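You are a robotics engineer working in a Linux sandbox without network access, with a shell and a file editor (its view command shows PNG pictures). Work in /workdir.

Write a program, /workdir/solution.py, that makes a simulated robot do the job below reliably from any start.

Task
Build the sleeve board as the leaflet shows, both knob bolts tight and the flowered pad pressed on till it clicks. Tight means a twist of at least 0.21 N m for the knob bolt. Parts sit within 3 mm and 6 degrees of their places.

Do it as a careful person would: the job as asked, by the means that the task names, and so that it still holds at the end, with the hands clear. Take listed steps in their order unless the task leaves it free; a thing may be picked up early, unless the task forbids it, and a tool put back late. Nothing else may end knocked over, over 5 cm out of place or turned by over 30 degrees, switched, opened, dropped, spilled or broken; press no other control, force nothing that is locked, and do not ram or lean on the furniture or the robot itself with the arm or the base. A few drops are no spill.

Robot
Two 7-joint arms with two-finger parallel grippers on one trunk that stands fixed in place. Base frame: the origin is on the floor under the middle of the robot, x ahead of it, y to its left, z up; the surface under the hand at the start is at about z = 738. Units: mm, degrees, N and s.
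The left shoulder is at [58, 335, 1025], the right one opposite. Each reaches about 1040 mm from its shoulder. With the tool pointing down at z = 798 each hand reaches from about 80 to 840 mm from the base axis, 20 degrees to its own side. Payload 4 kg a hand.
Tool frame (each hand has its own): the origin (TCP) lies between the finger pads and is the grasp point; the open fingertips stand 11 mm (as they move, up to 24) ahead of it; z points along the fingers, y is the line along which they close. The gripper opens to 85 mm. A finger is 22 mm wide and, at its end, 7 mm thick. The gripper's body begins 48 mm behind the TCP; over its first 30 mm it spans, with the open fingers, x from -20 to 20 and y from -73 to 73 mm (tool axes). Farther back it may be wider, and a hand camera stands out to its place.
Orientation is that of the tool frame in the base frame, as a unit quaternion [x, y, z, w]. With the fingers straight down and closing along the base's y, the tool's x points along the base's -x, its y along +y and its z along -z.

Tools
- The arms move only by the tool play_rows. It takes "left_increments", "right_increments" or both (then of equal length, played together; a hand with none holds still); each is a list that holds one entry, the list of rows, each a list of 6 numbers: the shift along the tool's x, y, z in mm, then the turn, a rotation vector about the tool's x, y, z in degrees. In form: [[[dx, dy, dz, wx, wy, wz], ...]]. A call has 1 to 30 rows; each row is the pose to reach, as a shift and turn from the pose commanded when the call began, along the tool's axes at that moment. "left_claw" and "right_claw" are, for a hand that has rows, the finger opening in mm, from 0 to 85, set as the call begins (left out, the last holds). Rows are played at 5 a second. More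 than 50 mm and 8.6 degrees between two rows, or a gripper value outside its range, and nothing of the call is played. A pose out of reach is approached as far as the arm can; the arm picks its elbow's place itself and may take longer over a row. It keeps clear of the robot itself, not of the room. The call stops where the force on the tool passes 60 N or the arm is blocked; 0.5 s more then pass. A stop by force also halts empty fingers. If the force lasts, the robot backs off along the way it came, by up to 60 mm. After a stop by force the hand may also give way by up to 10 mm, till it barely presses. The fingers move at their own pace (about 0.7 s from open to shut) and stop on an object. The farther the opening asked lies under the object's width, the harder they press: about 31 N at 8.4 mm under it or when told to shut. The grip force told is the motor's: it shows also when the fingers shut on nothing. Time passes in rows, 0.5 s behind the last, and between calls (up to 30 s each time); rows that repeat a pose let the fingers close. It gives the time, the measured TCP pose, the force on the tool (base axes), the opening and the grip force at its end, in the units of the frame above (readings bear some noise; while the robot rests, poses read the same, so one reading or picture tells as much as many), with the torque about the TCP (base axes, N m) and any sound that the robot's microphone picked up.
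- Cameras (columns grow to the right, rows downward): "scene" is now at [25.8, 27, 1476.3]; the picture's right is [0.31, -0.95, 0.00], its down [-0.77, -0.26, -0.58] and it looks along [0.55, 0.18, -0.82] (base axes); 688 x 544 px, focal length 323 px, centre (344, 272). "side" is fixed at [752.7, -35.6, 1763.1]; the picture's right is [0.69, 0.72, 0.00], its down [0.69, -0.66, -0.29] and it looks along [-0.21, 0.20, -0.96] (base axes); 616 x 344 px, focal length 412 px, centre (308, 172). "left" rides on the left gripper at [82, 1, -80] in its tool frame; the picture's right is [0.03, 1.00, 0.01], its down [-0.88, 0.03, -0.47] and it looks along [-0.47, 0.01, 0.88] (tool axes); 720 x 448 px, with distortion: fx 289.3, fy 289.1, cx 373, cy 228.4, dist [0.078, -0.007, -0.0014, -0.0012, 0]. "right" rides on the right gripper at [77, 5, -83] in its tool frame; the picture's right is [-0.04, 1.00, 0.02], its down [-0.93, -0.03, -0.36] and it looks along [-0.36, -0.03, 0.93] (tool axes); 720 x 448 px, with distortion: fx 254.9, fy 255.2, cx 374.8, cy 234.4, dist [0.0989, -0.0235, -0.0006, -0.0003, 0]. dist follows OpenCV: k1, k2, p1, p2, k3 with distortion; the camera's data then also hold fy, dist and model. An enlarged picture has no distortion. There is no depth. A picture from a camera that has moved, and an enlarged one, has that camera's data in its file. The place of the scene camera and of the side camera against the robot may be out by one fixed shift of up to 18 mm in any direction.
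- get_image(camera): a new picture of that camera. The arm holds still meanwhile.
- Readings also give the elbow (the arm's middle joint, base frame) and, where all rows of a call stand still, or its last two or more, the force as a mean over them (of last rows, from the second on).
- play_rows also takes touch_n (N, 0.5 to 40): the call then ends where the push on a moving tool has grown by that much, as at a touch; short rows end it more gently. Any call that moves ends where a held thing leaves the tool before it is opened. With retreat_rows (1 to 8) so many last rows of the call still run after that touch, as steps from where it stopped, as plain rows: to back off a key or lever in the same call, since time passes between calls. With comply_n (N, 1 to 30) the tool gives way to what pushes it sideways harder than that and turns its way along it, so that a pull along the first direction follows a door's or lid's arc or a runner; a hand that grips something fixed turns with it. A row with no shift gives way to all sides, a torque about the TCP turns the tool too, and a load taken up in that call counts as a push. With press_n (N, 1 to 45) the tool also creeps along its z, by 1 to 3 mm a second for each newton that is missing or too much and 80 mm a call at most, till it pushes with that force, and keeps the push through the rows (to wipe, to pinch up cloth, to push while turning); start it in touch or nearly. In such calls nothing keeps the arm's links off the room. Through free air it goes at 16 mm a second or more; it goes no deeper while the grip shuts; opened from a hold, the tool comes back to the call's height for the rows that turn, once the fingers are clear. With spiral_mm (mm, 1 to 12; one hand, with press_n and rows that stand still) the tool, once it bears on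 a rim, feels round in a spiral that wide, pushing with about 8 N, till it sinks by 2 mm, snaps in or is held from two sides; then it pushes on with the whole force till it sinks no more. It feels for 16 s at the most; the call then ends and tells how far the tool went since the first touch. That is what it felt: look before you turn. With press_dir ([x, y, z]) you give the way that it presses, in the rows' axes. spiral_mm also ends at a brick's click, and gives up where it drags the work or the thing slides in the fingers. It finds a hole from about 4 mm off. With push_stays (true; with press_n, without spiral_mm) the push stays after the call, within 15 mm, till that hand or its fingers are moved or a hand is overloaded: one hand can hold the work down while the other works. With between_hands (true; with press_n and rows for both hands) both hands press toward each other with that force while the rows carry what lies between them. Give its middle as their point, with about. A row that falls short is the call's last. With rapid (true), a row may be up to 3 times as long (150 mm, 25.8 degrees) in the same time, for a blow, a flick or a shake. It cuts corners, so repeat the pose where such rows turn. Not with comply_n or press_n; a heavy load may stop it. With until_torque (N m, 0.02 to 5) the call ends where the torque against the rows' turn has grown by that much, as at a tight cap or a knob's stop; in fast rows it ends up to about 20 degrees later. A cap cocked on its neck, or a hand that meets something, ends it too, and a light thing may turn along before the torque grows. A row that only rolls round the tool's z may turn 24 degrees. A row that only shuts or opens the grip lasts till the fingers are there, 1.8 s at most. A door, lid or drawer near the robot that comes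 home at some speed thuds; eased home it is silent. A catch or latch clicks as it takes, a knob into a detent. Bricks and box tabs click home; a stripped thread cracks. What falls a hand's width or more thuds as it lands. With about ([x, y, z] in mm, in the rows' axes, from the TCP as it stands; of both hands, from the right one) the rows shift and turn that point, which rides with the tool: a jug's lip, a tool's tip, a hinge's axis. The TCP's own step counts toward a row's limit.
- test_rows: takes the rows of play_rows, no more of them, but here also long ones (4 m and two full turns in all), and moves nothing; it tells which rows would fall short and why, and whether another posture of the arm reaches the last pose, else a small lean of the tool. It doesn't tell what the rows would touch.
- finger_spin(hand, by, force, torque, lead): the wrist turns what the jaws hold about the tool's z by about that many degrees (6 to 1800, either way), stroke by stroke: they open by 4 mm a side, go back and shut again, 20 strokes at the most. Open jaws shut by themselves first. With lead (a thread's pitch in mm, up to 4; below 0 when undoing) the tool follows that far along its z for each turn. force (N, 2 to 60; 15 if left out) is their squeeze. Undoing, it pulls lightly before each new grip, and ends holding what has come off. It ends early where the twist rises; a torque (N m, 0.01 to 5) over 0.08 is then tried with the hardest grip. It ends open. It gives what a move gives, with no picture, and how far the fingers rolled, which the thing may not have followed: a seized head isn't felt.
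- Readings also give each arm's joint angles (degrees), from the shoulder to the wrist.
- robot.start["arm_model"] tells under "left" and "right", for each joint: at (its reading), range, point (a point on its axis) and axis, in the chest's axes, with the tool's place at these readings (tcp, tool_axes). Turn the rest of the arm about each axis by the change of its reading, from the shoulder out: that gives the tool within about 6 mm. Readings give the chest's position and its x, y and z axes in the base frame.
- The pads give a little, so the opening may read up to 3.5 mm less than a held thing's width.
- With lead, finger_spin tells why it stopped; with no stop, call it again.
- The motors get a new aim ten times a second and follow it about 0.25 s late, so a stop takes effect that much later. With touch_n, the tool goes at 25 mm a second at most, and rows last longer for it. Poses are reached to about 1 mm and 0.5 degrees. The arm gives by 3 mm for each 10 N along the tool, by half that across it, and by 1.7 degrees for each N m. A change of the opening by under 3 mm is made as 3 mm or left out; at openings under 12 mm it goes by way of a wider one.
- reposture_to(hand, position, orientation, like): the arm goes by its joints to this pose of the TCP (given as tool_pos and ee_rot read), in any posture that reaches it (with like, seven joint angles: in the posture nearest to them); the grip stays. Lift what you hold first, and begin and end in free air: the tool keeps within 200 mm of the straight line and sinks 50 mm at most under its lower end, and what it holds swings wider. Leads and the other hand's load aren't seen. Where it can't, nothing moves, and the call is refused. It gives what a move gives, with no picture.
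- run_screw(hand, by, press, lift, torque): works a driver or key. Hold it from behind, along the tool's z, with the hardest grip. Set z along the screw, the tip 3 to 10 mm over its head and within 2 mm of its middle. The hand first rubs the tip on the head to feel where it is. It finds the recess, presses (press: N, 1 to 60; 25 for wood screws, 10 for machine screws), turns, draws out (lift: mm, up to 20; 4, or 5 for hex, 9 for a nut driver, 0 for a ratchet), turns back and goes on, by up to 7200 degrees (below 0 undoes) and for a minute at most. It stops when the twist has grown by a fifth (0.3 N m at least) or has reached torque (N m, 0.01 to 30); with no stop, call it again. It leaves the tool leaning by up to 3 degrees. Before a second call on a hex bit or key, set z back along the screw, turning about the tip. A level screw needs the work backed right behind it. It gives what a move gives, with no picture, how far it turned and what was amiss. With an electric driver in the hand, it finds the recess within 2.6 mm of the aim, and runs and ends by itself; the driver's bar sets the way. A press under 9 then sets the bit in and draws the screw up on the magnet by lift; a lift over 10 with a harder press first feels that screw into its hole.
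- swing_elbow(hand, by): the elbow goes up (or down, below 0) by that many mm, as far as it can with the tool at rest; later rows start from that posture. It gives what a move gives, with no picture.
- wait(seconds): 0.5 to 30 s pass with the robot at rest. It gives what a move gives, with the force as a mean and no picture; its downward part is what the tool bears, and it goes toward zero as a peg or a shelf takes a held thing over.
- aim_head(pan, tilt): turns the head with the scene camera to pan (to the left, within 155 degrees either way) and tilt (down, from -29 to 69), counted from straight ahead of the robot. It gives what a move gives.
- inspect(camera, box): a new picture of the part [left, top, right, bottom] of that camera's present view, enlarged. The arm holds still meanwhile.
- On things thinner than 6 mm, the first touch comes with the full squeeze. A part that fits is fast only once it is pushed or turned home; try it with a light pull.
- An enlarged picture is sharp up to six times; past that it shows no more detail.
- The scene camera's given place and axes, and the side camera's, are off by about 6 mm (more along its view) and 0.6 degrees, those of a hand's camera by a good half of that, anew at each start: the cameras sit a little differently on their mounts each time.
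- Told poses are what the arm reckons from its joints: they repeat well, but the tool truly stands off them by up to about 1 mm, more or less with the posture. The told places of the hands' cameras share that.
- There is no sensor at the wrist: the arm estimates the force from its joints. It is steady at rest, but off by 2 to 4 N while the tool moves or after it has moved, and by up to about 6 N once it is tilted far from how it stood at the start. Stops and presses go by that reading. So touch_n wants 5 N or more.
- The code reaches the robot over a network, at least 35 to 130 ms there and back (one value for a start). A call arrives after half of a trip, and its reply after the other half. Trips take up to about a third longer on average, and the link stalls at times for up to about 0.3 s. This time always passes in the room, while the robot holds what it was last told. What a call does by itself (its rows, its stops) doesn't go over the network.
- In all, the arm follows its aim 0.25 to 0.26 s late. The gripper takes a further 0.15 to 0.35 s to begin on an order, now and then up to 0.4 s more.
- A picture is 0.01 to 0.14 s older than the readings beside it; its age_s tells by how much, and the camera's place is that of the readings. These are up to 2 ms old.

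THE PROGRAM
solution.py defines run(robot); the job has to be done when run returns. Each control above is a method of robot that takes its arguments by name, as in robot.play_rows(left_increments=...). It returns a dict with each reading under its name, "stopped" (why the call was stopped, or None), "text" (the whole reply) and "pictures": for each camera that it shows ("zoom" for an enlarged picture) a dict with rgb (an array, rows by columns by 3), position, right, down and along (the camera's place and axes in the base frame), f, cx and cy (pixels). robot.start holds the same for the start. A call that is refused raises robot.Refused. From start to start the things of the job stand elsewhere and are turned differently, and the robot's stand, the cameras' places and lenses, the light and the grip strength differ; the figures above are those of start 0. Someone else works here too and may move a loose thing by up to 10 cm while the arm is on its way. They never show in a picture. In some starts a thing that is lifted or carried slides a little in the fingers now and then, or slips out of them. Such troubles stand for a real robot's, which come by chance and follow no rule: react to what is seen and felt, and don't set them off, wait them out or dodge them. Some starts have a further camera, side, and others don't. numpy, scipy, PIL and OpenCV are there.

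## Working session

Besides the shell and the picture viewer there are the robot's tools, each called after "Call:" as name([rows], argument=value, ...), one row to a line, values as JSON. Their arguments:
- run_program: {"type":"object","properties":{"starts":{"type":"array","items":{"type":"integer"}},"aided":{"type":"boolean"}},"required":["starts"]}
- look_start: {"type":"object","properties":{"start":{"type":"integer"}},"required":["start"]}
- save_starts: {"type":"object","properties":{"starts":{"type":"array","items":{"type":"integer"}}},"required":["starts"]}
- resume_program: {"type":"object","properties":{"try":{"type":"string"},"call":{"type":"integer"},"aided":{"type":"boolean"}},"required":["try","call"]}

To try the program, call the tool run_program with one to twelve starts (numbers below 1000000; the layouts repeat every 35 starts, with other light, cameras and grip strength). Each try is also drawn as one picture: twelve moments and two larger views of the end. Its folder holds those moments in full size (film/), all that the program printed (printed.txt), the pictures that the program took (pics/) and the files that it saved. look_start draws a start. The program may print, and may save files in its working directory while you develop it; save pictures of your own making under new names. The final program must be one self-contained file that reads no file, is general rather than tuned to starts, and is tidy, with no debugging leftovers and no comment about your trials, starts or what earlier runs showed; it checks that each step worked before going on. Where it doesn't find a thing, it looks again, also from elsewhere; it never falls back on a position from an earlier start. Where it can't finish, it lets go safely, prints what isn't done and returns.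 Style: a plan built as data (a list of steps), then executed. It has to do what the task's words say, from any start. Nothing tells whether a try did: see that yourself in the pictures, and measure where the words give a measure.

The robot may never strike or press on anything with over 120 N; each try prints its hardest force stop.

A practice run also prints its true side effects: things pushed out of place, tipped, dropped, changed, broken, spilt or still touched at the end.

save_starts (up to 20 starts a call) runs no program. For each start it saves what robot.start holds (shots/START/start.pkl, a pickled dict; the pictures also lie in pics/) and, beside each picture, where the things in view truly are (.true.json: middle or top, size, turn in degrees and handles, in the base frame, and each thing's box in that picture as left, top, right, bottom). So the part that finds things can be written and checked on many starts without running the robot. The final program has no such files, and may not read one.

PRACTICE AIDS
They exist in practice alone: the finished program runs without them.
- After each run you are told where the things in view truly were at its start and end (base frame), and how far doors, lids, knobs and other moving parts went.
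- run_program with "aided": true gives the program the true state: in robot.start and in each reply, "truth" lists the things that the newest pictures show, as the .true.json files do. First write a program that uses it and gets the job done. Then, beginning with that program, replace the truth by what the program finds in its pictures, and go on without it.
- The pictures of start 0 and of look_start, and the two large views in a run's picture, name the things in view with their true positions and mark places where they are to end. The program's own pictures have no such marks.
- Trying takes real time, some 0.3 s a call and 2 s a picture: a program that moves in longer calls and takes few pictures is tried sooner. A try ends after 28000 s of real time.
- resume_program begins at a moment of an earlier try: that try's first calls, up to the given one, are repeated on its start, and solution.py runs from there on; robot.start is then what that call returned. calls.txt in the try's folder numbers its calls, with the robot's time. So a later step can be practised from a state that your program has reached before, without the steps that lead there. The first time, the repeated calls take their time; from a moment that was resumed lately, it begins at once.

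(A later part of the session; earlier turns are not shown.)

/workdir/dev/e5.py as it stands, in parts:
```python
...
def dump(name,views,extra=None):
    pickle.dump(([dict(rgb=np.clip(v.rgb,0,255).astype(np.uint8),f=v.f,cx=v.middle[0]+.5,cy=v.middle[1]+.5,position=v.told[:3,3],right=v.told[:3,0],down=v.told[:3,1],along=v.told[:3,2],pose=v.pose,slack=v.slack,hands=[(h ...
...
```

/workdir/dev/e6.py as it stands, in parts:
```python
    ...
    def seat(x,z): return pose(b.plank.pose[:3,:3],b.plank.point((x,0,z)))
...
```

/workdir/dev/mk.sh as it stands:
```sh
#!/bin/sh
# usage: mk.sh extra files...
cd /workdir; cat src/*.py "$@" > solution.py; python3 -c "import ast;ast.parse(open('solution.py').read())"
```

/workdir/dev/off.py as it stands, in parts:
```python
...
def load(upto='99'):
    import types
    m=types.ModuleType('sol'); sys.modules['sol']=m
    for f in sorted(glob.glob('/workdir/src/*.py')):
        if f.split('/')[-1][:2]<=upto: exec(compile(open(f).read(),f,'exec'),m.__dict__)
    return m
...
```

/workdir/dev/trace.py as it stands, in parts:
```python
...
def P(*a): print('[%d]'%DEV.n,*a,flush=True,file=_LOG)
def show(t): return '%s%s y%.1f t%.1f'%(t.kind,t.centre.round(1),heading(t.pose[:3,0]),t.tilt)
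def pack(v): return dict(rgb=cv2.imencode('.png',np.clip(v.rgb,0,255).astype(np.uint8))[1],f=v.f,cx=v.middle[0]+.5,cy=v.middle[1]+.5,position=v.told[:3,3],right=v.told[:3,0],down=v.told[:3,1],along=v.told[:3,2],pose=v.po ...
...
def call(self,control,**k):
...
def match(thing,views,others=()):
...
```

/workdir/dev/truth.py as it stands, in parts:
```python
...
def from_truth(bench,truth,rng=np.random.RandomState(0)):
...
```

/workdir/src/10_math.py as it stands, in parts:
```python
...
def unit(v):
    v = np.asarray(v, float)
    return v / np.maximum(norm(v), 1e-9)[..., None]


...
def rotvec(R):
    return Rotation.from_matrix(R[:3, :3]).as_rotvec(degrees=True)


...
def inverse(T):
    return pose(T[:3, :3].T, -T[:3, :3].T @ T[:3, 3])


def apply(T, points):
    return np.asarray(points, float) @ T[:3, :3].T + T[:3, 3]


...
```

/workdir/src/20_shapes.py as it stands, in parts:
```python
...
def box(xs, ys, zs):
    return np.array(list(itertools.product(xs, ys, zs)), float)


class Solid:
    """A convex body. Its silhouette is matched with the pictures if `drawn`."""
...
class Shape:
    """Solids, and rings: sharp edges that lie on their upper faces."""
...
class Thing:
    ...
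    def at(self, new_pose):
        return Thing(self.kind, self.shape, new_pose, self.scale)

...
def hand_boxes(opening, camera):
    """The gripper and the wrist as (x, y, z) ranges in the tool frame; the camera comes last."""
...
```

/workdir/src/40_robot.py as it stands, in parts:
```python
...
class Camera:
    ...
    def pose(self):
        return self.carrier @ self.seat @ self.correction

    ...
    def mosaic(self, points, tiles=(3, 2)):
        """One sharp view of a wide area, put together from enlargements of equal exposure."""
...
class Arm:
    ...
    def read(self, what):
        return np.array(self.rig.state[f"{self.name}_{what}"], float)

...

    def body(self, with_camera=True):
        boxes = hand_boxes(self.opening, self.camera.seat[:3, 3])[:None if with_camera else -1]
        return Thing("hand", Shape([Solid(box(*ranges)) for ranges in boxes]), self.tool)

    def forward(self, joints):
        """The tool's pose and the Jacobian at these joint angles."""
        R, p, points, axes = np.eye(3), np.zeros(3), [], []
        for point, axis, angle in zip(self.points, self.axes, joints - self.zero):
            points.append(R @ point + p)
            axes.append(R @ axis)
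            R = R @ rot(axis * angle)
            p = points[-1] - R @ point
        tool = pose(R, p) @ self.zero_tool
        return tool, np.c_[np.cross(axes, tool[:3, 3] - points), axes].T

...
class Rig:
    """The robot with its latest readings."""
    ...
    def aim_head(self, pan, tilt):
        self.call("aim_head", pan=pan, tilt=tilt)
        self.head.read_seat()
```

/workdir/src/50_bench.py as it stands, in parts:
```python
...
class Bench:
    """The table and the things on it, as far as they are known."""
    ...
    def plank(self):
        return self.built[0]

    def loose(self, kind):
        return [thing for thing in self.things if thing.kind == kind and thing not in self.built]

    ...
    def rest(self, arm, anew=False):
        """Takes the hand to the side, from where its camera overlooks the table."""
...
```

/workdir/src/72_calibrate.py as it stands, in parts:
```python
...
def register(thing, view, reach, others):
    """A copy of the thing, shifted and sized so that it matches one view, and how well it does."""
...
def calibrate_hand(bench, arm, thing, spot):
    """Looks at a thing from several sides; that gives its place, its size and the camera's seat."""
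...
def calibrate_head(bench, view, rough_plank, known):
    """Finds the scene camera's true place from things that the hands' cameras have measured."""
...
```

View /tmp/m.png

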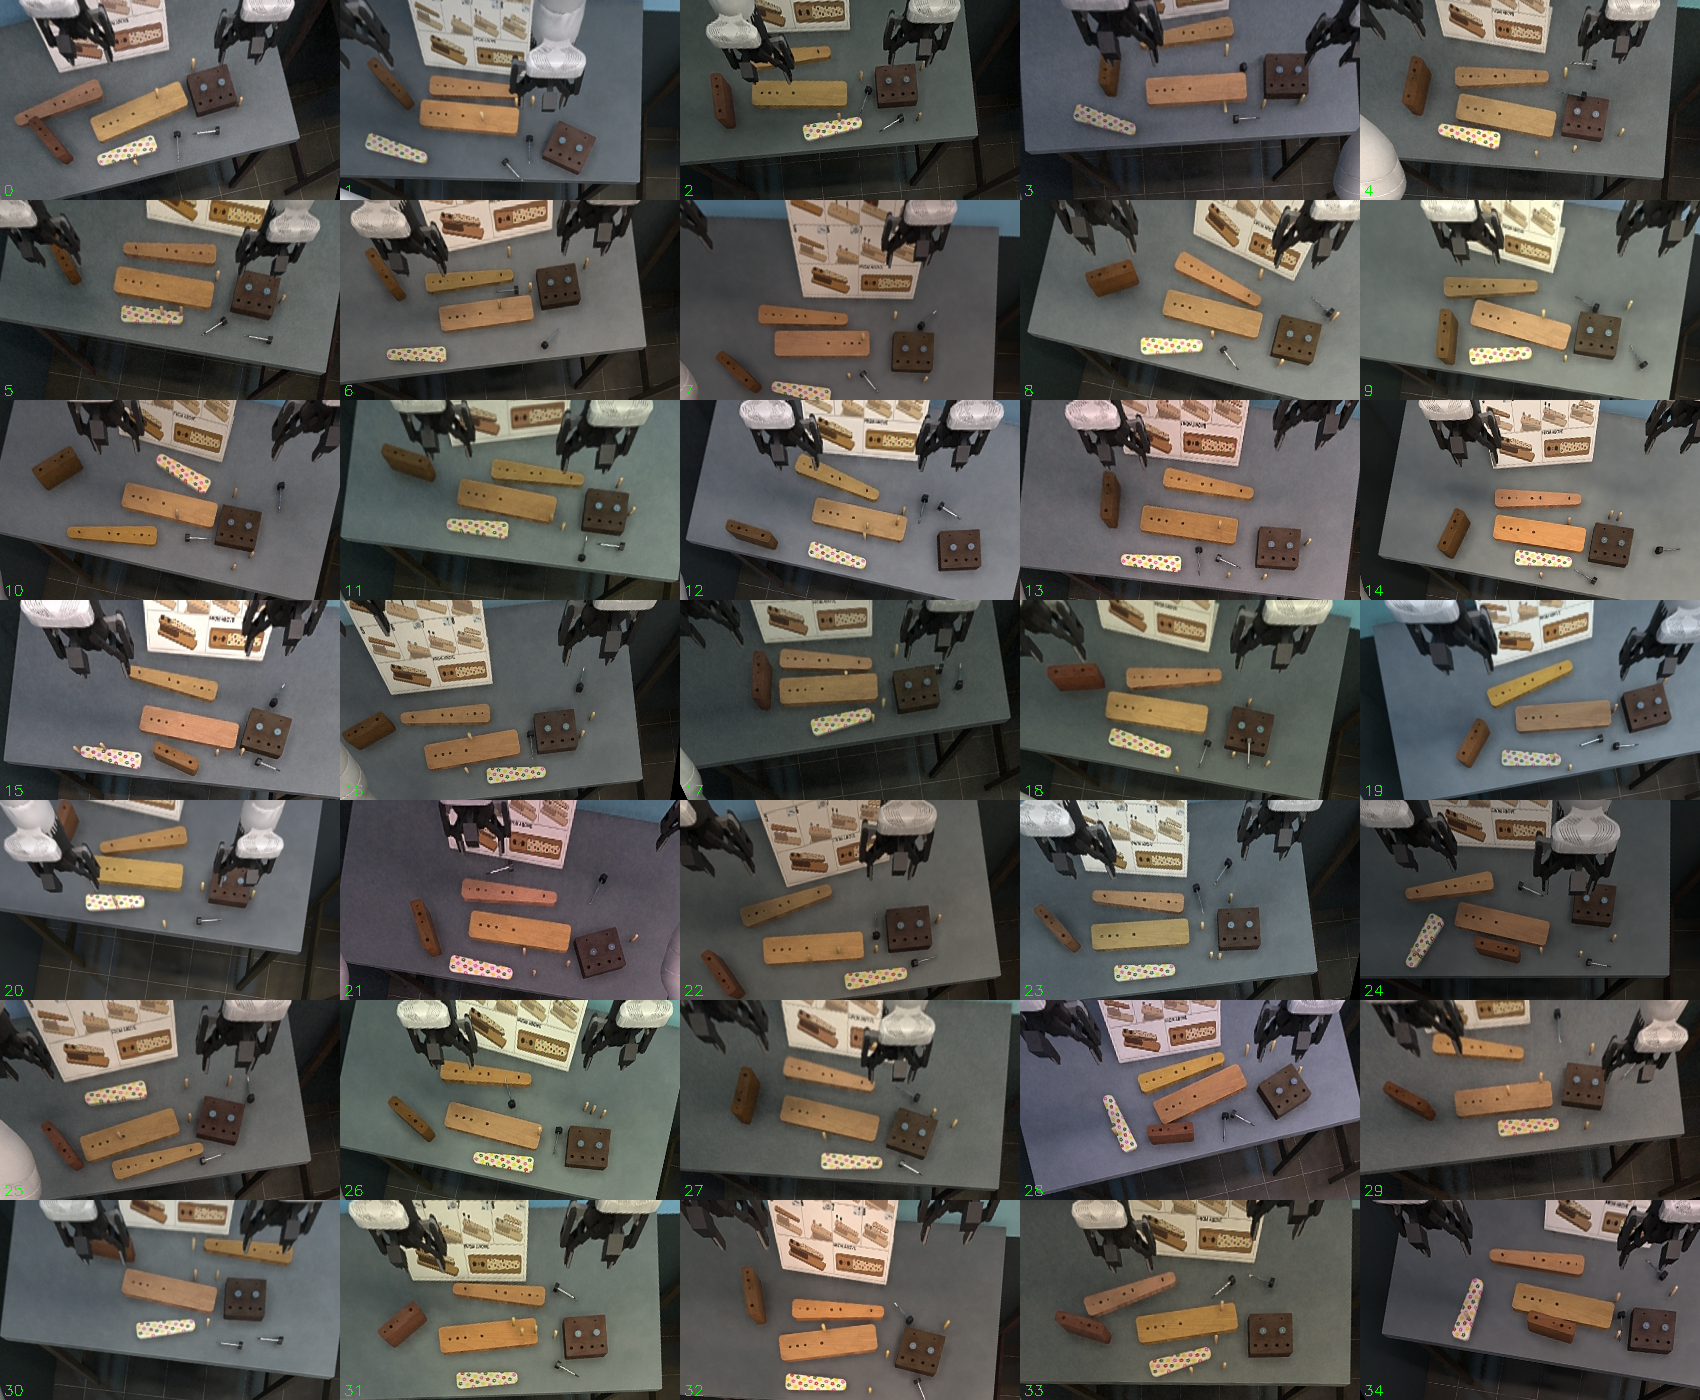

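```bash
cd /workdir && python3 - <<'E'
import re
s=open('src/40_robot.py').read()
old=s[s.index("    def body(self, with_camera=True):"):s.index("    def forward(self, joints):")]
new='''    def body(self, with_camera=True):
        """The hand and the arm's links, as far as they may stand in a camera's way."""
        boxes = hand_boxes(self.opening, self.camera.seat[:3, 3])[:None if with_camera else -1]
        joints = [-self.WRIST * Z, *apply(inverse(self.tool), [self.read("elbow"), self.shoulder])]
        ball = 62 * unit(box(*[(-1, 0, 1)] * 3))
        links = [np.vstack([a + ball, b + ball]) for a, b in zip(joints, joints[1:])]
        return Thing("hand", Shape([Solid(corners) for corners in [box(*ranges) for ranges in boxes] + links]), self.tool)

'''
open('src/40_robot.py','w').write(s.replace(old,new))
E
cat > dev/e8.py <<'E'

def run(robot):
    rig=Rig(robot); b=Bench(rig); t0=time.time()
    from_truth(b,robot.start['truth'])
    for arm in rig.arms: b.rest(arm)
    rig.aim_head(4,55)
    vs=[rig.head.mosaic(box((210,960),(-560,660),(738,)))]+[a.camera.mosaic(box((260,900),(-480,380) if a.side>0 else (-420,500),(738,)),(2,2)) for a in rig.arms]
    def truth(): return rig.call('get_image',camera='scene')['truth']+[t for t in robot.start['truth'] if t['name'] in('hardware stand','leaflet')]
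    tr=truth(); from_truth(b,tr)
    data=[pack(v) for v in vs]; pickle.dump((data,tr,None),open('survey.pkl','wb'))
    stand=b.loose('stand')[0]
    for t in(b.plank,stand):
        c,q=register(t,vs[0],32,[]); P('rough',show(c),c.scale,q); t.pose,t.scale=c.pose,c.scale
    rough=b.plank.at(b.plank.pose)
    calibrate_hand(b,rig.left,b.plank,(60,0,18)); b.rest(rig.left); calibrate_hand(b,rig.right,stand,(0,0,30)); b.rest(rig.right)
    b.level,b.scale=b.plank.pose[2,3],b.plank.scale
    P('level',b.level,stand.pose[2,3],'scale',b.scale,stand.scale)
    calibrate_head(b,vs[0],rough,[b.plank,stand]); P('head',match(b.plank,vs[:1]),match(stand,vs[:1]))
    cams=(rig.head,rig.left.camera,rig.right.camera)
    for c in cams: P(c.name,c.correction[:3,3],rotvec(c.correction))
    pickle.dump((data,tr,dict(corr=[c.correction for c in cams],level=b.level,scale=b.scale)),open('survey.pkl','wb'))
E
dev/mk.sh dev/truth.py dev/trace.py dev/e8.py
```

```text
(no output)
```

Call:
run_program(starts=[3,4,5,7,17,18,20,21,22,26,28,34], aided=true)

```text
start 3: the program ran to its end; ended at 114 s after 63 calls; force stops 0; side effects: none; picture: runs/020_start3/film.png
truly, at the start (base frame, mm): base plank middle [643.0, 18.0, 759.0], turned -86.0 degrees; riser block middle [710.0, 337.0, 780.0], turned -6.0 degrees; tapered board middle [854.0, 57.0, 762.0], turned 100.0 degrees; dowel middle [599.0, -377.0, 770.0], turned 109.0 degrees; dowel middle [580.0, -92.0, 756.0], turned 98.0 degrees; dowel middle [785.0, -95.0, 770.0], turned -44.0 degrees; dowel middle [581.0, -233.0, 770.0], turned -99.0 degrees; washer middle [691.0, -285.0, 793.0], turned 92.0 degrees; washer middle [691.0, -354.0, 793.0], turned 87.0 degrees; flowered pad middle [522.0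, 364.0, 759.0], turned -107.0 degrees; knob bolt middle [534.0, -175.0, 760.0], turned -81.0 degrees; knob bolt middle [751.0, -195.0, 760.0], turned -121.0 degrees; hardware stand middle [691.0, -320.0, 774.0], turned -89.0 degrees
truly, at the end (base frame, mm): base plank middle [643.0, 18.0, 759.0], turned -86.0 degrees; riser block middle [710.0, 337.0, 780.0], turned -6.0 degrees; tapered board middle [854.0, 57.0, 762.0], turned 100.0 degrees; dowel middle [599.0, -377.0, 770.0], turned 109.0 degrees; dowel middle [580.0, -92.0, 756.0], turned 98.0 degrees; dowel middle [785.0, -95.0, 770.0], turned -44.0 degrees; dowel middle [581.0, -233.0, 770.0], turned -99.0 degrees; washer middle [691.0, -285.0, 793.0], turned 92.0 degrees; washer middle [691.0, -354.0, 793.0], turned 87.0 degrees; flowered pad middle [522.0, 364.0, 759.0], turned -107.0 degrees; knob bolt middle [534.0, -175.0, 760.0], turned -81.0 degrees; knob bolt middle [751.0, -195.0, 760.0], turned -121.0 degrees

start 4: the program ran to its end; ended at 115 s after 64 calls; force stops 0; side effects: none; picture: runs/020_start4/film.png
truly, at the start (base frame, mm): base plank middle [543.0, 140.0, 750.0], turned -101.0 degrees; riser block middle [637.0, 470.0, 771.0], turned 167.0 degrees; tapered board middle [693.0, 156.0, 753.0], turned -90.0 degrees; dowel middle [476.0, -297.0, 761.0], turned 157.0 degrees; dowel middle [412.0, -120.0, 761.0], turned -164.0 degrees; dowel middle [702.0, -85.0, 761.0], turned 65.0 degrees; dowel middle [391.0, 25.0, 761.0], turned 16.0 degrees; washer middle [540.0, -126.0, 784.0], turned -105.0 degrees; washer middle [529.0, -194.0, 784.0], turned 67.0 degrees; flowered pad middle [470.0, 283.0, 750.0], turned 79.0 degrees; knob bolt middle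 [749.0, -153.0, 751.0], turned 4.0 degrees; knob bolt middle [609.0, -108.0, 777.0], turned -9.0 degrees; hardware stand middle [535.0, -160.0, 765.0], turned -99.0 degrees
truly, at the end (base frame, mm): base plank middle [543.0, 140.0, 750.0], turned -101.0 degrees; riser block middle [637.0, 470.0, 771.0], turned 167.0 degrees; tapered board middle [693.0, 156.0, 753.0], turned -90.0 degrees; dowel middle [476.0, -297.0, 761.0], turned 157.0 degrees; dowel middle [412.0, -120.0, 761.0], turned -164.0 degrees; dowel middle [702.0, -85.0, 761.0], turned 65.0 degrees; dowel middle [391.0, 25.0, 761.0], turned 16.0 degrees; washer middle [540.0, -126.0, 784.0], turned -105.0 degrees; washer middle [529.0, -194.0, 784.0], turned 67.0 degrees; flowered pad middle [470.0, 283.0, 750.0], turned 79.0 degrees; knob bolt middle [749.0, -153.0, 751.0], turned 4.0 degrees; knob bolt middle [609.0, -108.0, 777.0], turned -9.0 degrees

start 5: the program ran to its end; ended at 116 s after 67 calls; force stops 0; side effects: none; picture: runs/020_start5/film.png
truly, at the start (base frame, mm): base plank middle [658.0, 72.0, 756.0], turned -100.0 degrees; riser block middle [759.0, 446.0, 777.0], turned 28.0 degrees; tapered board middle [798.0, 51.0, 759.0], turned 86.0 degrees; dowel middle [697.0, -128.0, 767.0], turned -172.0 degrees; dowel middle [610.0, -371.0, 767.0], turned -124.0 degrees; dowel middle [553.0, 79.0, 784.0], turned -62.0 degrees; dowel middle [552.0, 8.0, 784.0], turned -88.0 degrees; washer middle [637.0, -238.0, 790.0], turned 89.0 degrees; washer middle [622.0, -304.0, 790.0], turned 99.0 degrees; flowered pad middle [552.0, 118.0, 756.0], turned -94.0 degrees; knob bolt middle [469.0, -285.0, 757.0], turned 151.0 degrees; knob bolt middle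 [508.0, -115.0, 757.0], turned 66.0 degrees; hardware stand middle [630.0, -272.0, 771.0], turned -102.0 degrees
truly, at the end (base frame, mm): base plank middle [658.0, 72.0, 756.0], turned -100.0 degrees; riser block middle [759.0, 446.0, 777.0], turned 28.0 degrees; tapered board middle [798.0, 51.0, 759.0], turned 86.0 degrees; dowel middle [697.0, -128.0, 767.0], turned -172.0 degrees; dowel middle [610.0, -371.0, 767.0], turned -124.0 degrees; dowel middle [553.0, 79.0, 784.0], turned -62.0 degrees; dowel middle [552.0, 8.0, 784.0], turned -88.0 degrees; washer middle [637.0, -238.0, 790.0], turned 89.0 degrees; washer middle [622.0, -304.0, 790.0], turned 99.0 degrees; flowered pad middle [552.0, 118.0, 756.0], turned -94.0 degrees; knob bolt middle [469.0, -285.0, 757.0], turned 151.0 degrees; knob bolt middle [508.0, -115.0, 757.0], turned 66.0 degrees

start 7: the program ran to its end; ended at 94 s after 56 calls; force stops 0; side effects: none; picture: runs/020_start7/film.png
truly, at the start (base frame, mm): base plank middle [449.0, 155.0, 747.0], turned 89.0 degrees; riser block middle [335.0, 457.0, 767.0], turned -134.0 degrees; tapered board middle [552.0, 226.0, 750.0], turned -94.0 degrees; dowel middle [307.0, -227.0, 757.0], turned 81.0 degrees; dowel middle [548.0, -118.0, 757.0], turned -107.0 degrees; dowel middle [459.0, 3.0, 774.0], turned 48.0 degrees; dowel middle [322.0, 55.0, 757.0], turned -168.0 degrees; washer middle [413.0, -151.0, 779.0], turned -100.0 degrees; washer middle [410.0, -216.0, 779.0], turned 86.0 degrees; flowered pad middle [270.0, 237.0, 747.0], turned 79.0 degrees; knob bolt middle [300.0, -24.0, 748.0], turned -126.0 degrees; knob bolt middle [543.0, -245.0, 748.0], turned -119.0 degrees; hardware stand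 middle [411.0, -183.0, 761.0], turned -93.0 degrees; leaflet middle [725.0, 15.0, 870.0], turned -92.0 degrees
truly, at the end (base frame, mm): base plank middle [449.0, 155.0, 747.0], turned 89.0 degrees; riser block middle [335.0, 457.0, 767.0], turned -134.0 degrees; tapered board middle [552.0, 226.0, 750.0], turned -94.0 degrees; dowel middle [307.0, -227.0, 757.0], turned 81.0 degrees; dowel middle [548.0, -118.0, 757.0], turned -107.0 degrees; dowel middle [459.0, 3.0, 774.0], turned 48.0 degrees; dowel middle [322.0, 55.0, 757.0], turned -168.0 degrees; washer middle [413.0, -151.0, 779.0], turned -100.0 degrees; washer middle [410.0, -216.0, 779.0], turned 86.0 degrees; flowered pad middle [270.0, 237.0, 747.0], turned 79.0 degrees; knob bolt middle [300.0, -24.0, 748.0], turned -126.0 degrees; knob bolt middle [543.0, -245.0, 748.0], turned -119.0 degrees

start 17: the program ran to its end; ended at 116 s after 63 calls; force stops 0; side effects: none; picture: runs/020_start17/film.png
truly, at the start (base frame, mm): base plank middle [652.0, 139.0, 748.0], turned -87.0 degrees; riser block middle [670.0, 387.0, 769.0], turned 177.0 degrees; tapered board middle [762.0, 150.0, 751.0], turned -94.0 degrees; dowel middle [714.0, 73.0, 756.0], turned -49.0 degrees; dowel middle [532.0, -29.0, 759.0], turned -83.0 degrees; dowel middle [590.0, -69.0, 759.0], turned 118.0 degrees; dowel middle [794.0, -118.0, 759.0], turned 111.0 degrees; washer middle [641.0, -160.0, 782.0], turned 94.0 degrees; washer middle [652.0, -228.0, 782.0], turned -70.0 degrees; flowered pad middle [531.0, 90.0, 748.0], turned -76.0 degrees; knob bolt middle [736.0, -246.0, 749.0], turned 147.0 degrees; knob bolt middle [705.0, -363.0, 749.0], turned 65.0 degrees; hardware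 stand middle [646.0, -194.0, 763.0], turned -81.0 degrees
truly, at the end (base frame, mm): base plank middle [652.0, 139.0, 748.0], turned -87.0 degrees; riser block middle [670.0, 387.0, 769.0], turned 177.0 degrees; tapered board middle [762.0, 150.0, 751.0], turned -94.0 degrees; dowel middle [714.0, 73.0, 756.0], turned -49.0 degrees; dowel middle [532.0, -29.0, 759.0], turned -83.0 degrees; dowel middle [590.0, -69.0, 759.0], turned 118.0 degrees; dowel middle [794.0, -118.0, 759.0], turned 111.0 degrees; washer middle [641.0, -160.0, 782.0], turned 94.0 degrees; washer middle [652.0, -228.0, 782.0], turned -70.0 degrees; flowered pad middle [531.0, 90.0, 748.0], turned -76.0 degrees; knob bolt middle [736.0, -246.0, 749.0], turned 147.0 degrees; knob bolt middle [705.0, -363.0, 749.0], turned 65.0 degrees

start 18: the program ran to its end; ended at 127 s after 66 calls; force stops 0; side effects: none; picture: runs/020_start18/film.png
truly, at the start (base frame, mm): base plank middle [554.0, 152.0, 750.0], turned -98.0 degrees; riser block middle [668.0, 439.0, 771.0], turned 94.0 degrees; tapered board middle [688.0, 87.0, 753.0], turned -88.0 degrees; dowel middle [336.0, 76.0, 761.0], turned 130.0 degrees; dowel middle [390.0, -132.0, 761.0], turned 25.0 degrees; dowel middle [358.0, -259.0, 761.0], turned 63.0 degrees; dowel middle [589.0, -191.0, 761.0], turned 156.0 degrees; washer middle [488.0, -159.0, 784.0], turned -102.0 degrees; washer middle [474.0, -227.0, 784.0], turned -107.0 degrees; flowered pad middle [435.0, 215.0, 750.0], turned -106.0 degrees; knob bolt middle [393.0, -189.0, 767.0], turned -154.0 degrees; knob bolt middle [396.0, -21.0, 751.0], turned 159.0 degrees; hardware stand middle [481.0, -193.0, 765.0], turned -102.0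 degrees
truly, at the end (base frame, mm): base plank middle [554.0, 152.0, 750.0], turned -98.0 degrees; riser block middle [668.0, 439.0, 771.0], turned 94.0 degrees; tapered board middle [688.0, 87.0, 753.0], turned -88.0 degrees; dowel middle [336.0, 76.0, 761.0], turned 130.0 degrees; dowel middle [390.0, -132.0, 761.0], turned 25.0 degrees; dowel middle [358.0, -259.0, 761.0], turned 63.0 degrees; dowel middle [589.0, -191.0, 761.0], turned 156.0 degrees; washer middle [488.0, -159.0, 784.0], turned -102.0 degrees; washer middle [474.0, -227.0, 784.0], turned -107.0 degrees; flowered pad middle [435.0, 215.0, 750.0], turned -106.0 degrees; knob bolt middle [393.0, -189.0, 767.0], turned -154.0 degrees; knob bolt middle [396.0, -21.0, 751.0], turned 159.0 degrees

start 20: the program crashed; ended at 63 s after 46 calls; force stops 0; side effects: none; picture: runs/020_start20/film.png
truly, at the start (base frame, mm): base plank middle [750.0, 180.0, 741.0], turned -96.0 degrees; riser block middle [904.0, 458.0, 761.0], turned -22.0 degrees; tapered board middle [875.0, 153.0, 744.0], turned 99.0 degrees; dowel middle [541.0, 69.0, 752.0], turned 10.0 degrees; dowel middle [687.0, -78.0, 752.0], turned 21.0 degrees; dowel middle [620.0, 255.0, 769.0], turned 134.0 degrees; dowel middle [657.0, -272.0, 752.0], turned 17.0 degrees; washer middle [703.0, -155.0, 774.0], turned -96.0 degrees; washer middle [693.0, -221.0, 774.0], turned 82.0 degrees; flowered pad middle [635.0, 263.0, 741.0], turned -88.0 degrees; knob bolt middle [563.0, -107.0, 742.0], turned -151.0 degrees; knob bolt middle [876.0, -208.0, 742.0], turned -34.0 degrees; hardware stand middle [698.0, -187.0, 756.0], turned -98.0 degrees
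truly, at the end (base frame, mm): base plank middle [750.0, 180.0, 741.0], turned -96.0 degrees; riser block middle [904.0, 458.0, 761.0], turned -22.0 degrees; tapered board middle [875.0, 153.0, 744.0], turned 99.0 degrees; dowel middle [541.0, 69.0, 752.0], turned 10.0 degrees; dowel middle [687.0, -78.0, 752.0], turned 21.0 degrees; dowel middle [620.0, 255.0, 769.0], turned 134.0 degrees; dowel middle [657.0, -272.0, 752.0], turned 17.0 degrees; washer middle [703.0, -155.0, 774.0], turned -96.0 degrees; washer middle [693.0, -221.0, 774.0], turned 82.0 degrees; flowered pad middle [635.0, 263.0, 741.0], turned -88.0 degrees; knob bolt middle [563.0, -107.0, 742.0], turned -151.0 degrees; knob bolt middle [876.0, -208.0, 742.0], turned -34.0 degrees; leaflet middle [1117.0, 203.0, 870.0], turned -103.0 degrees
Traceback (most recent call last):
  File "solution.py", line 1408, in run
    calibrate_hand(b,rig.left,b.plank,(60,0,18)); b.rest(rig.left); calibrate_hand(b,rig.right,stand,(0,0,30)); b.rest(rig.right)
    ~~~~~~~~~~~~~~^^^^^^^^^^^^^^^^^^^^^^^^^^^^^^
  File "solution.py", line 1114, in calibrate_hand
    raise Trouble(f"the pictures of the {thing.kind} disagree")
<run_path>.Trouble: the pictures of the plank disagree

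start 21: the program did not end by itself; ended at 54 s after 44 calls; force stops 0; side effects: none; picture: runs/020_start21/film.png
truly, at the start (base frame, mm): base plank middle [485.0, -8.0, 750.0], turned -98.0 degrees; riser block middle [481.0, 331.0, 771.0], turned -164.0 degrees; tapered board middle [628.0, 31.0, 753.0], turned -95.0 degrees; dowel middle [326.0, -59.0, 761.0], turned -88.0 degrees; dowel middle [361.0, -184.0, 761.0], turned 131.0 degrees; dowel middle [406.0, -23.0, 761.0], turned 66.0 degrees; dowel middle [458.0, -433.0, 761.0], turned -173.0 degrees; washer middle [395.0, -272.0, 785.0], turned 129.0 degrees; washer middle [413.0, -338.0, 785.0], turned 118.0 degrees; flowered pad middle [346.0, 137.0, 750.0], turned -100.0 degrees; knob bolt middle [718.0, 70.0, 751.0], turned 100.0 degrees; knob bolt middle [646.0, -299.0, 751.0], turned -132.0 degrees; hardware stand middle [404.0, -305.0, 765.0], turned -74.0 degrees; leaflet middle [864.0, 26.0, 877.0], turned -100.0 degrees
truly, at the end (base frame, mm): base plank middle [485.0, -8.0, 750.0], turned -98.0 degrees; riser block middle [481.0, 331.0, 771.0], turned -164.0 degrees; tapered board middle [628.0, 31.0, 753.0], turned -95.0 degrees; dowel middle [326.0, -59.0, 761.0], turned -88.0 degrees; dowel middle [361.0, -184.0, 761.0], turned 131.0 degrees; dowel middle [406.0, -23.0, 761.0], turned 66.0 degrees; dowel middle [458.0, -433.0, 761.0], turned -173.0 degrees; washer middle [395.0, -272.0, 785.0], turned 129.0 degrees; washer middle [413.0, -338.0, 785.0], turned 118.0 degrees; flowered pad middle [346.0, 137.0, 750.0], turned -100.0 degrees; knob bolt middle [718.0, 70.0, 751.0], turned 100.0 degrees; knob bolt middle [646.0, -299.0, 751.0], turned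 -132.0 degrees; leaflet middle [864.0, 26.0, 877.0], turned -100.0 degrees; hardware stand middle [404.0, -305.0, 765.0], turned -74.0 degrees

start 22: the program ran to its end; ended at 139 s after 68 calls; force stops 0; side effects: none; picture: runs/020_start22/film.png
truly, at the start (base frame, mm): base plank middle [420.0, 186.0, 755.0], turned -87.0 degrees; riser block middle [315.0, 508.0, 775.0], turned 33.0 degrees; tapered board middle [586.0, 285.0, 758.0], turned -72.0 degrees; dowel middle [401.0, 92.0, 783.0], turned -28.0 degrees; dowel middle [373.0, 193.0, 783.0], turned -72.0 degrees; dowel middle [520.0, -269.0, 766.0], turned -170.0 degrees; dowel middle [412.0, -44.0, 766.0], turned -158.0 degrees; washer middle [483.0, -129.0, 788.0], turned 115.0 degrees; washer middle [489.0, -197.0, 788.0], turned 75.0 degrees; flowered pad middle [312.0, -43.0, 755.0], turned -82.0 degrees; knob bolt middle [507.0, -45.0, 756.0], turned -72.0 degrees; knob bolt middle [376.0, -226.0, 756.0], turned -120.0 degrees; hardware stand middle [486.0, -163.0, 769.0], turned -85.0 degrees; leaflet middle [793.0, 117.0, 871.0], turned -76.0 degrees
truly, at the end (base frame, mm): base plank middle [420.0, 186.0, 755.0], turned -87.0 degrees; riser block middle [315.0, 508.0, 775.0], turned 33.0 degrees; tapered board middle [586.0, 285.0, 758.0], turned -72.0 degrees; dowel middle [401.0, 92.0, 783.0], turned -28.0 degrees; dowel middle [373.0, 193.0, 783.0], turned -72.0 degrees; dowel middle [520.0, -269.0, 766.0], turned -170.0 degrees; dowel middle [412.0, -44.0, 766.0], turned -158.0 degrees; washer middle [483.0, -129.0, 788.0], turned 115.0 degrees; washer middle [489.0, -197.0, 788.0], turned 75.0 degrees; flowered pad middle [312.0, -43.0,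 755.0], turned -82.0 degrees; knob bolt middle [507.0, -45.0, 756.0], turned -72.0 degrees; knob bolt middle [376.0, -226.0, 756.0], turned -120.0 degrees

start 26: the program ran to its end; ended at 126 s after 61 calls; force stops 0; side effects: none; picture: runs/020_start26/film.png
truly, at the start (base frame, mm): base plank middle [501.0, 100.0, 745.0], turned -105.0 degrees; riser block middle [515.0, 400.0, 765.0], turned 48.0 degrees; tapered board middle [697.0, 128.0, 748.0], turned -97.0 degrees; dowel middle [568.0, -248.0, 756.0], turned 19.0 degrees; dowel middle [465.0, -71.0, 773.0], turned 128.0 degrees; dowel middle [540.0, -314.0, 756.0], turned 145.0 degrees; dowel middle [556.0, -275.0, 756.0], turned -146.0 degrees; washer middle [417.0, -223.0, 778.0], turned 94.0 degrees; washer middle [410.0, -289.0, 778.0], turned -92.0 degrees; flowered pad middle [367.0, 63.0, 745.0], turned 82.0 degrees; knob bolt middle [625.0, 41.0, 753.0], turned -173.0 degrees; knob bolt middle [440.0, -139.0, 746.0], turned 169.0 degrees; hardware stand middle [414.0, -256.0, 760.0], turned -96.0 degrees; leaflet middle [873.0, -5.0, 874.0], turned -106.0 degrees
truly, at the end (base frame, mm): base plank middle [501.0, 100.0, 745.0], turned -105.0 degrees; riser block middle [515.0, 400.0, 765.0], turned 48.0 degrees; tapered board middle [697.0, 128.0, 748.0], turned -97.0 degrees; dowel middle [568.0, -248.0, 756.0], turned 19.0 degrees; dowel middle [465.0, -71.0, 773.0], turned 128.0 degrees; dowel middle [540.0, -314.0, 756.0], turned 145.0 degrees; dowel middle [556.0, -275.0, 756.0], turned -146.0 degrees; washer middle [417.0, -223.0, 778.0], turned 94.0 degrees; washer middle [410.0, -289.0, 778.0], turned -92.0 degrees; flowered pad middle [367.0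, 63.0, 745.0], turned 82.0 degrees; knob bolt middle [625.0, 41.0, 753.0], turned -173.0 degrees; knob bolt middle [440.0, -139.0, 746.0], turned 169.0 degrees

start 28: the program ran to its end; ended at 136 s after 66 calls; force stops 0; side effects: none; picture: runs/020_start28/film.png
truly, at the start (base frame, mm): base plank middle [626.0, 13.0, 744.0], turned -65.0 degrees; riser block middle [467.0, 120.0, 764.0], turned -85.0 degrees; tapered board middle [717.0, 82.0, 747.0], turned -71.0 degrees; dowel middle [469.0, 324.0, 771.0], turned 174.0 degrees; dowel middle [807.0, -261.0, 754.0], turned -123.0 degrees; dowel middle [790.0, -162.0, 754.0], turned -23.0 degrees; washer middle [618.0, -277.0, 776.0], turned -41.0 degrees; washer middle [654.0, -331.0, 776.0], turned -67.0 degrees; flowered pad middle [518.0, 321.0, 744.0], turned 24.0 degrees; knob bolt middle [501.0, -79.0, 745.0], turned 177.0 degrees; knob bolt middle [535.0, -151.0, 745.0], turned -175.0 degrees; hardware stand middle [636.0, -303.0, 758.0], turned -57.0 degrees
truly, at the end (base frame, mm): base plank middle [626.0, 13.0, 744.0], turned -65.0 degrees; riser block middle [467.0, 120.0, 764.0], turned -85.0 degrees; tapered board middle [717.0, 82.0, 747.0], turned -71.0 degrees; dowel middle [469.0, 324.0, 771.0], turned 174.0 degrees; dowel middle [807.0, -261.0, 754.0], turned -123.0 degrees; dowel middle [790.0, -162.0, 754.0], turned -23.0 degrees; dowel middle [709.0, -358.0, 754.0], turned 129.0 degrees; washer middle [618.0, -277.0, 776.0], turned -41.0 degrees; washer middle [654.0, -331.0, 776.0], turned -67.0 degrees; flowered pad middle [518.0, 321.0, 744.0], turned 24.0 degrees; knob bolt middle [501.0, -79.0, 745.0], turned 177.0 degrees; knob bolt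 middle [535.0, -151.0, 745.0], turned -175.0 degrees

start 34: the program ran to its end; ended at 129 s after 66 calls; force stops 0; side effects: none; picture: runs/020_start34/film.png
truly, at the start (base frame, mm): base plank middle [585.0, -87.0, 755.0], turned -101.0 degrees; riser block middle [494.0, -43.0, 776.0], turned 73.0 degrees; tapered board middle [758.0, 13.0, 758.0], turned 84.0 degrees; dowel middle [614.0, -285.0, 766.0], turned 135.0 degrees; dowel middle [640.0, -493.0, 766.0], turned -119.0 degrees; dowel middle [475.0, -287.0, 766.0], turned -32.0 degrees; dowel middle [526.0, 258.0, 783.0], turned 5.0 degrees; washer middle [496.0, -381.0, 789.0], turned 68.0 degrees; washer middle [490.0, -449.0, 789.0], turned 100.0 degrees; flowered pad middle [572.0, 264.0, 755.0], turned -18.0 degrees; knob bolt middle [736.0, -432.0, 756.0], turned -28.0 degrees; knob bolt middle [509.0, -303.0, 756.0], turned 180.0 degrees; hardware stand middle [493.0, -415.0, 770.0], turned -95.0 degrees
truly, at the end (base frame, mm): base plank middle [585.0, -87.0, 755.0], turned -101.0 degrees; riser block middle [494.0, -43.0, 776.0], turned 73.0 degrees; tapered board middle [758.0, 13.0, 758.0], turned 84.0 degrees; dowel middle [614.0, -285.0, 766.0], turned 135.0 degrees; dowel middle [640.0, -493.0, 766.0], turned -119.0 degrees; dowel middle [475.0, -287.0, 766.0], turned -32.0 degrees; dowel middle [526.0, 258.0, 783.0], turned 5.0 degrees; washer middle [496.0, -381.0, 789.0], turned 68.0 degrees; washer middle [490.0, -449.0, 789.0], turned 100.0 degrees; flowered pad middle [572.0, 264.0, 755.0], turned -18.0 degrees; knob bolt middle [736.0, -432.0, 756.0], turned -28.0 degrees; knob bolt middle [509.0, -303.0, 756.0], turned 180.0 degrees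; hardware stand middle [493.0, -415.0, 770.0], turned -95.0 degrees
```

```bash
cd /workdir; dmesg 2>/dev/null | tail -3 | cut -c1-200; free -m; cat runs/020_start21/printed.txt | tail -3; for n in 3 4 5 7 17 18 20 21 22 26 28 34; do echo == $n; grep -E "calibrate_hand|level|head" runs/020_start$n/log.txt | sed 's/true.*m\([01]\)/m\1/; s/'"'"'//g' | cut -c1-130; done
```

```text
               total        used        free      shared  buff/cache   available
Mem:            3984         370        3382          13         454        3613
Swap:              0           0           0
== 3
[44]   calibrate_hand plank[643.2  18.4 758.9] y-86.2 t0.0  m0.99 [1.00, 1.00, 1.00, 1.00, 1.00, 1.00, 1.00, 0.95]
[62]   calibrate_hand stand[ 690.9 -320.   770.3] y-89.1 t0.0  m0.97 [0.97, 0.99, 0.95, 0.97, 0.96, 0.99, 0.97, 0.97]
[63] level 749.9407094829081 749.4973592135278 scale 0.9942197908918661 0.9918115210273619
[63] head 0.974124809741248 0.967741935483871
== 4
[44]   calibrate_hand plank[542.5 140.4 749.9] y-100.8 t0.0  m0.99 [1.00, 0.99, 1.00, 0.99, 1.00, 0.98, 1.00, 0.99]
[63]   calibrate_hand stand[ 535.1 -160.   761.8] y-98.7 t0.0  m0.96 [0.97, 0.98, 0.96, 0.96, 0.97, 0.93, 0.95, 0.94]
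[64] level 740.9197666088407 740.9761875873342 scale 0.9931755260588888 0.9895493918132326
[64] head 0.975975975975976 0.95
== 5
[48]   calibrate_hand plank[658.6  71.4 756. ] y-99.7 t0.0  m0.99 [0.99, 1.00, 1.00, 0.99, 0.99, 0.99, 1.00, 0.97]
[66]   calibrate_hand stand[ 630.3 -272.6  768.2] y-102.6 t0.0  m0.98 [0.99, 0.98, 0.97, 0.97, 0.98, 0.97, 0.98, 0.98]
[67] level 747.1431492287697 747.6741297586686 scale 0.9814629659626738 0.976681804468269
[67] head 0.9721792890262752 0.968421052631579
== 7
[42]   calibrate_hand plank[448.6 155.2 747. ] y89.4 t0.0  m0.97 [1.00, 1.00, 1.00, 0.99, 0.84, 1.00, 1.00]
[54]   calibrate_hand stand[ 411.3 -183.8  759.8] y-92.7 t0.0  m0.97 [0.98, 0.98, 0.97, 0.94]
[56] level 738.5880813267229 740.2441068464435 scale 0.9341720632355313 0.9330255982176455
[56] head 0.9955223880597015 0.9841772151898734
== 17
[44]   calibrate_hand plank[651.7 138.5 748. ] y-87.5 t0.0  m0.99 [0.99, 1.00, 1.00, 0.99, 0.99, 1.00, 1.00, 0.98]
[62]   calibrate_hand stand[ 646.3 -194.5  759.7] y-80.8 t0.0  m0.96 [0.96, 0.96, 0.96, 0.95, 0.96, 0.96, 0.96, 0.96]
[63] level 739.1131777572366 739.007405806374 scale 0.9875253086662634 0.9836140986521893
[63] head 0.9720062208398134 0.9716312056737588
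== 18
[47]   calibrate_hand plank[553.5 151.1 750.1] y-98.3 t0.0  m0.96 [0.97, 0.98, 1.00, 0.91, 0.99, 0.86, 0.99, 0.94]
[65]   calibrate_hand stand[ 480.9 -192.6  761.9] y-102.2 t0.0  m0.93 [0.95, 0.95, 0.93, 0.92, 0.93, 0.89, 0.96, 0.95]
[66] level 741.1543159658659 741.1418848951672 scale 0.9921394523229604 0.9878280714586103
[66] head 0.9414414414414415 0.9620253164556962
== 20
[46]   calibrate_hand plank[749.3 171.  761.7] y-95.5 t0.0  m0.44 [0.53, 0.38, 0.26, 0.22, 0.52, 0.22, 0.70, 0.71]
== 21
== 22
[47]   calibrate_hand plank[420.4 186.1 755.3] y-86.8 t0.0  m0.99 [0.99, 1.00, 0.97, 0.99, 1.00, 1.00, 0.99, 0.96]
[66]   calibrate_hand stand[ 485.7 -162.4  766.3] y-84.8 t0.0  m0.96 [0.96, 0.95, 0.94, 0.96, 0.97, 0.96, 0.96, 0.96]
[68] level 746.631106780277 746.0172301674077 scale 0.9674516825101306 0.9654389806355562
[68] head 0.991044776119403 0.9807692307692307
== 26
[46]   calibrate_hand plank[500.8 100.8 745. ] y-104.7 t0.0  m0.95 [0.98, 0.96, 1.00, 0.88, 0.99, 0.92, 0.99, 0.87]
[60]   calibrate_hand stand[ 412.7 -256.2  757.4] y-95.8 t0.0  m0.91 [0.96, 0.94, 0.85, 0.85, 0.93, 0.92]
[61] level 736.3626194314824 737.2241049068576 scale 0.9630242373844596 0.9602525685609317
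[61] head 0.984984984984985 0.9811320754716981
== 28
[47]   calibrate_hand plank[625.9  12.7 744.4] y-64.5 t0.0  m1.00 [0.99, 1.00, 1.00, 1.00, 1.00, 0.99, 1.00, 1.00]
[65]   calibrate_hand stand[ 635.9 -302.6  755.4] y-56.6 t0.0  m0.98 [0.99, 0.98, 0.97, 0.97, 0.96, 0.97, 0.98, 0.98]
[66] level 735.9264888032403 735.748895348291 scale 0.937254760099843 0.9342185078073699
[66] head 0.9540412044374009 0.9777777777777777
== 34
[47]   calibrate_hand plank[584.6 -86.8 755.6] y-101.5 t0.0  m0.99 [1.00, 1.00, 1.00, 0.99, 1.00, 0.99, 1.00, 0.97]
[64]   calibrate_hand stand[ 493.  -415.   766.9] y-95.0 t0.0  m0.96 [0.97, 0.96, 0.91, 0.96, 0.95, 0.92, 0.98, 0.98]
[66] level 746.7349354281245 746.3577460545182 scale 0.9800444053153802 0.9761687800125197
[66] head 0.9054054054054054 0.9717868338557993
```

```bash
cd /workdir && cat > /tmp/v2.py <<'E'
import pickle,cv2,sys,numpy as np
rows=[]
for n in sys.argv[1:]:
    d,tr,c=pickle.load(open(f'runs/{n}/survey.pkl','rb'))
    ims=[cv2.imdecode(x['rgb'],1)[:,:,::-1] for x in d]
    rows.append(np.hstack([cv2.resize(i,(int(i.shape[1]*390/i.shape[0]),390),interpolation=cv2.INTER_AREA) for i in ims])); print([round(x['f']) for x in d])
cv2.imwrite('/tmp/m.png',np.vstack(rows))
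E
python3 /tmp/v2.py 020_start7 020_start22 020_start20
```

```text
[1203, 1215, 1131]
[1205, 1235, 1122]
[1204, 1265, 1134]
```

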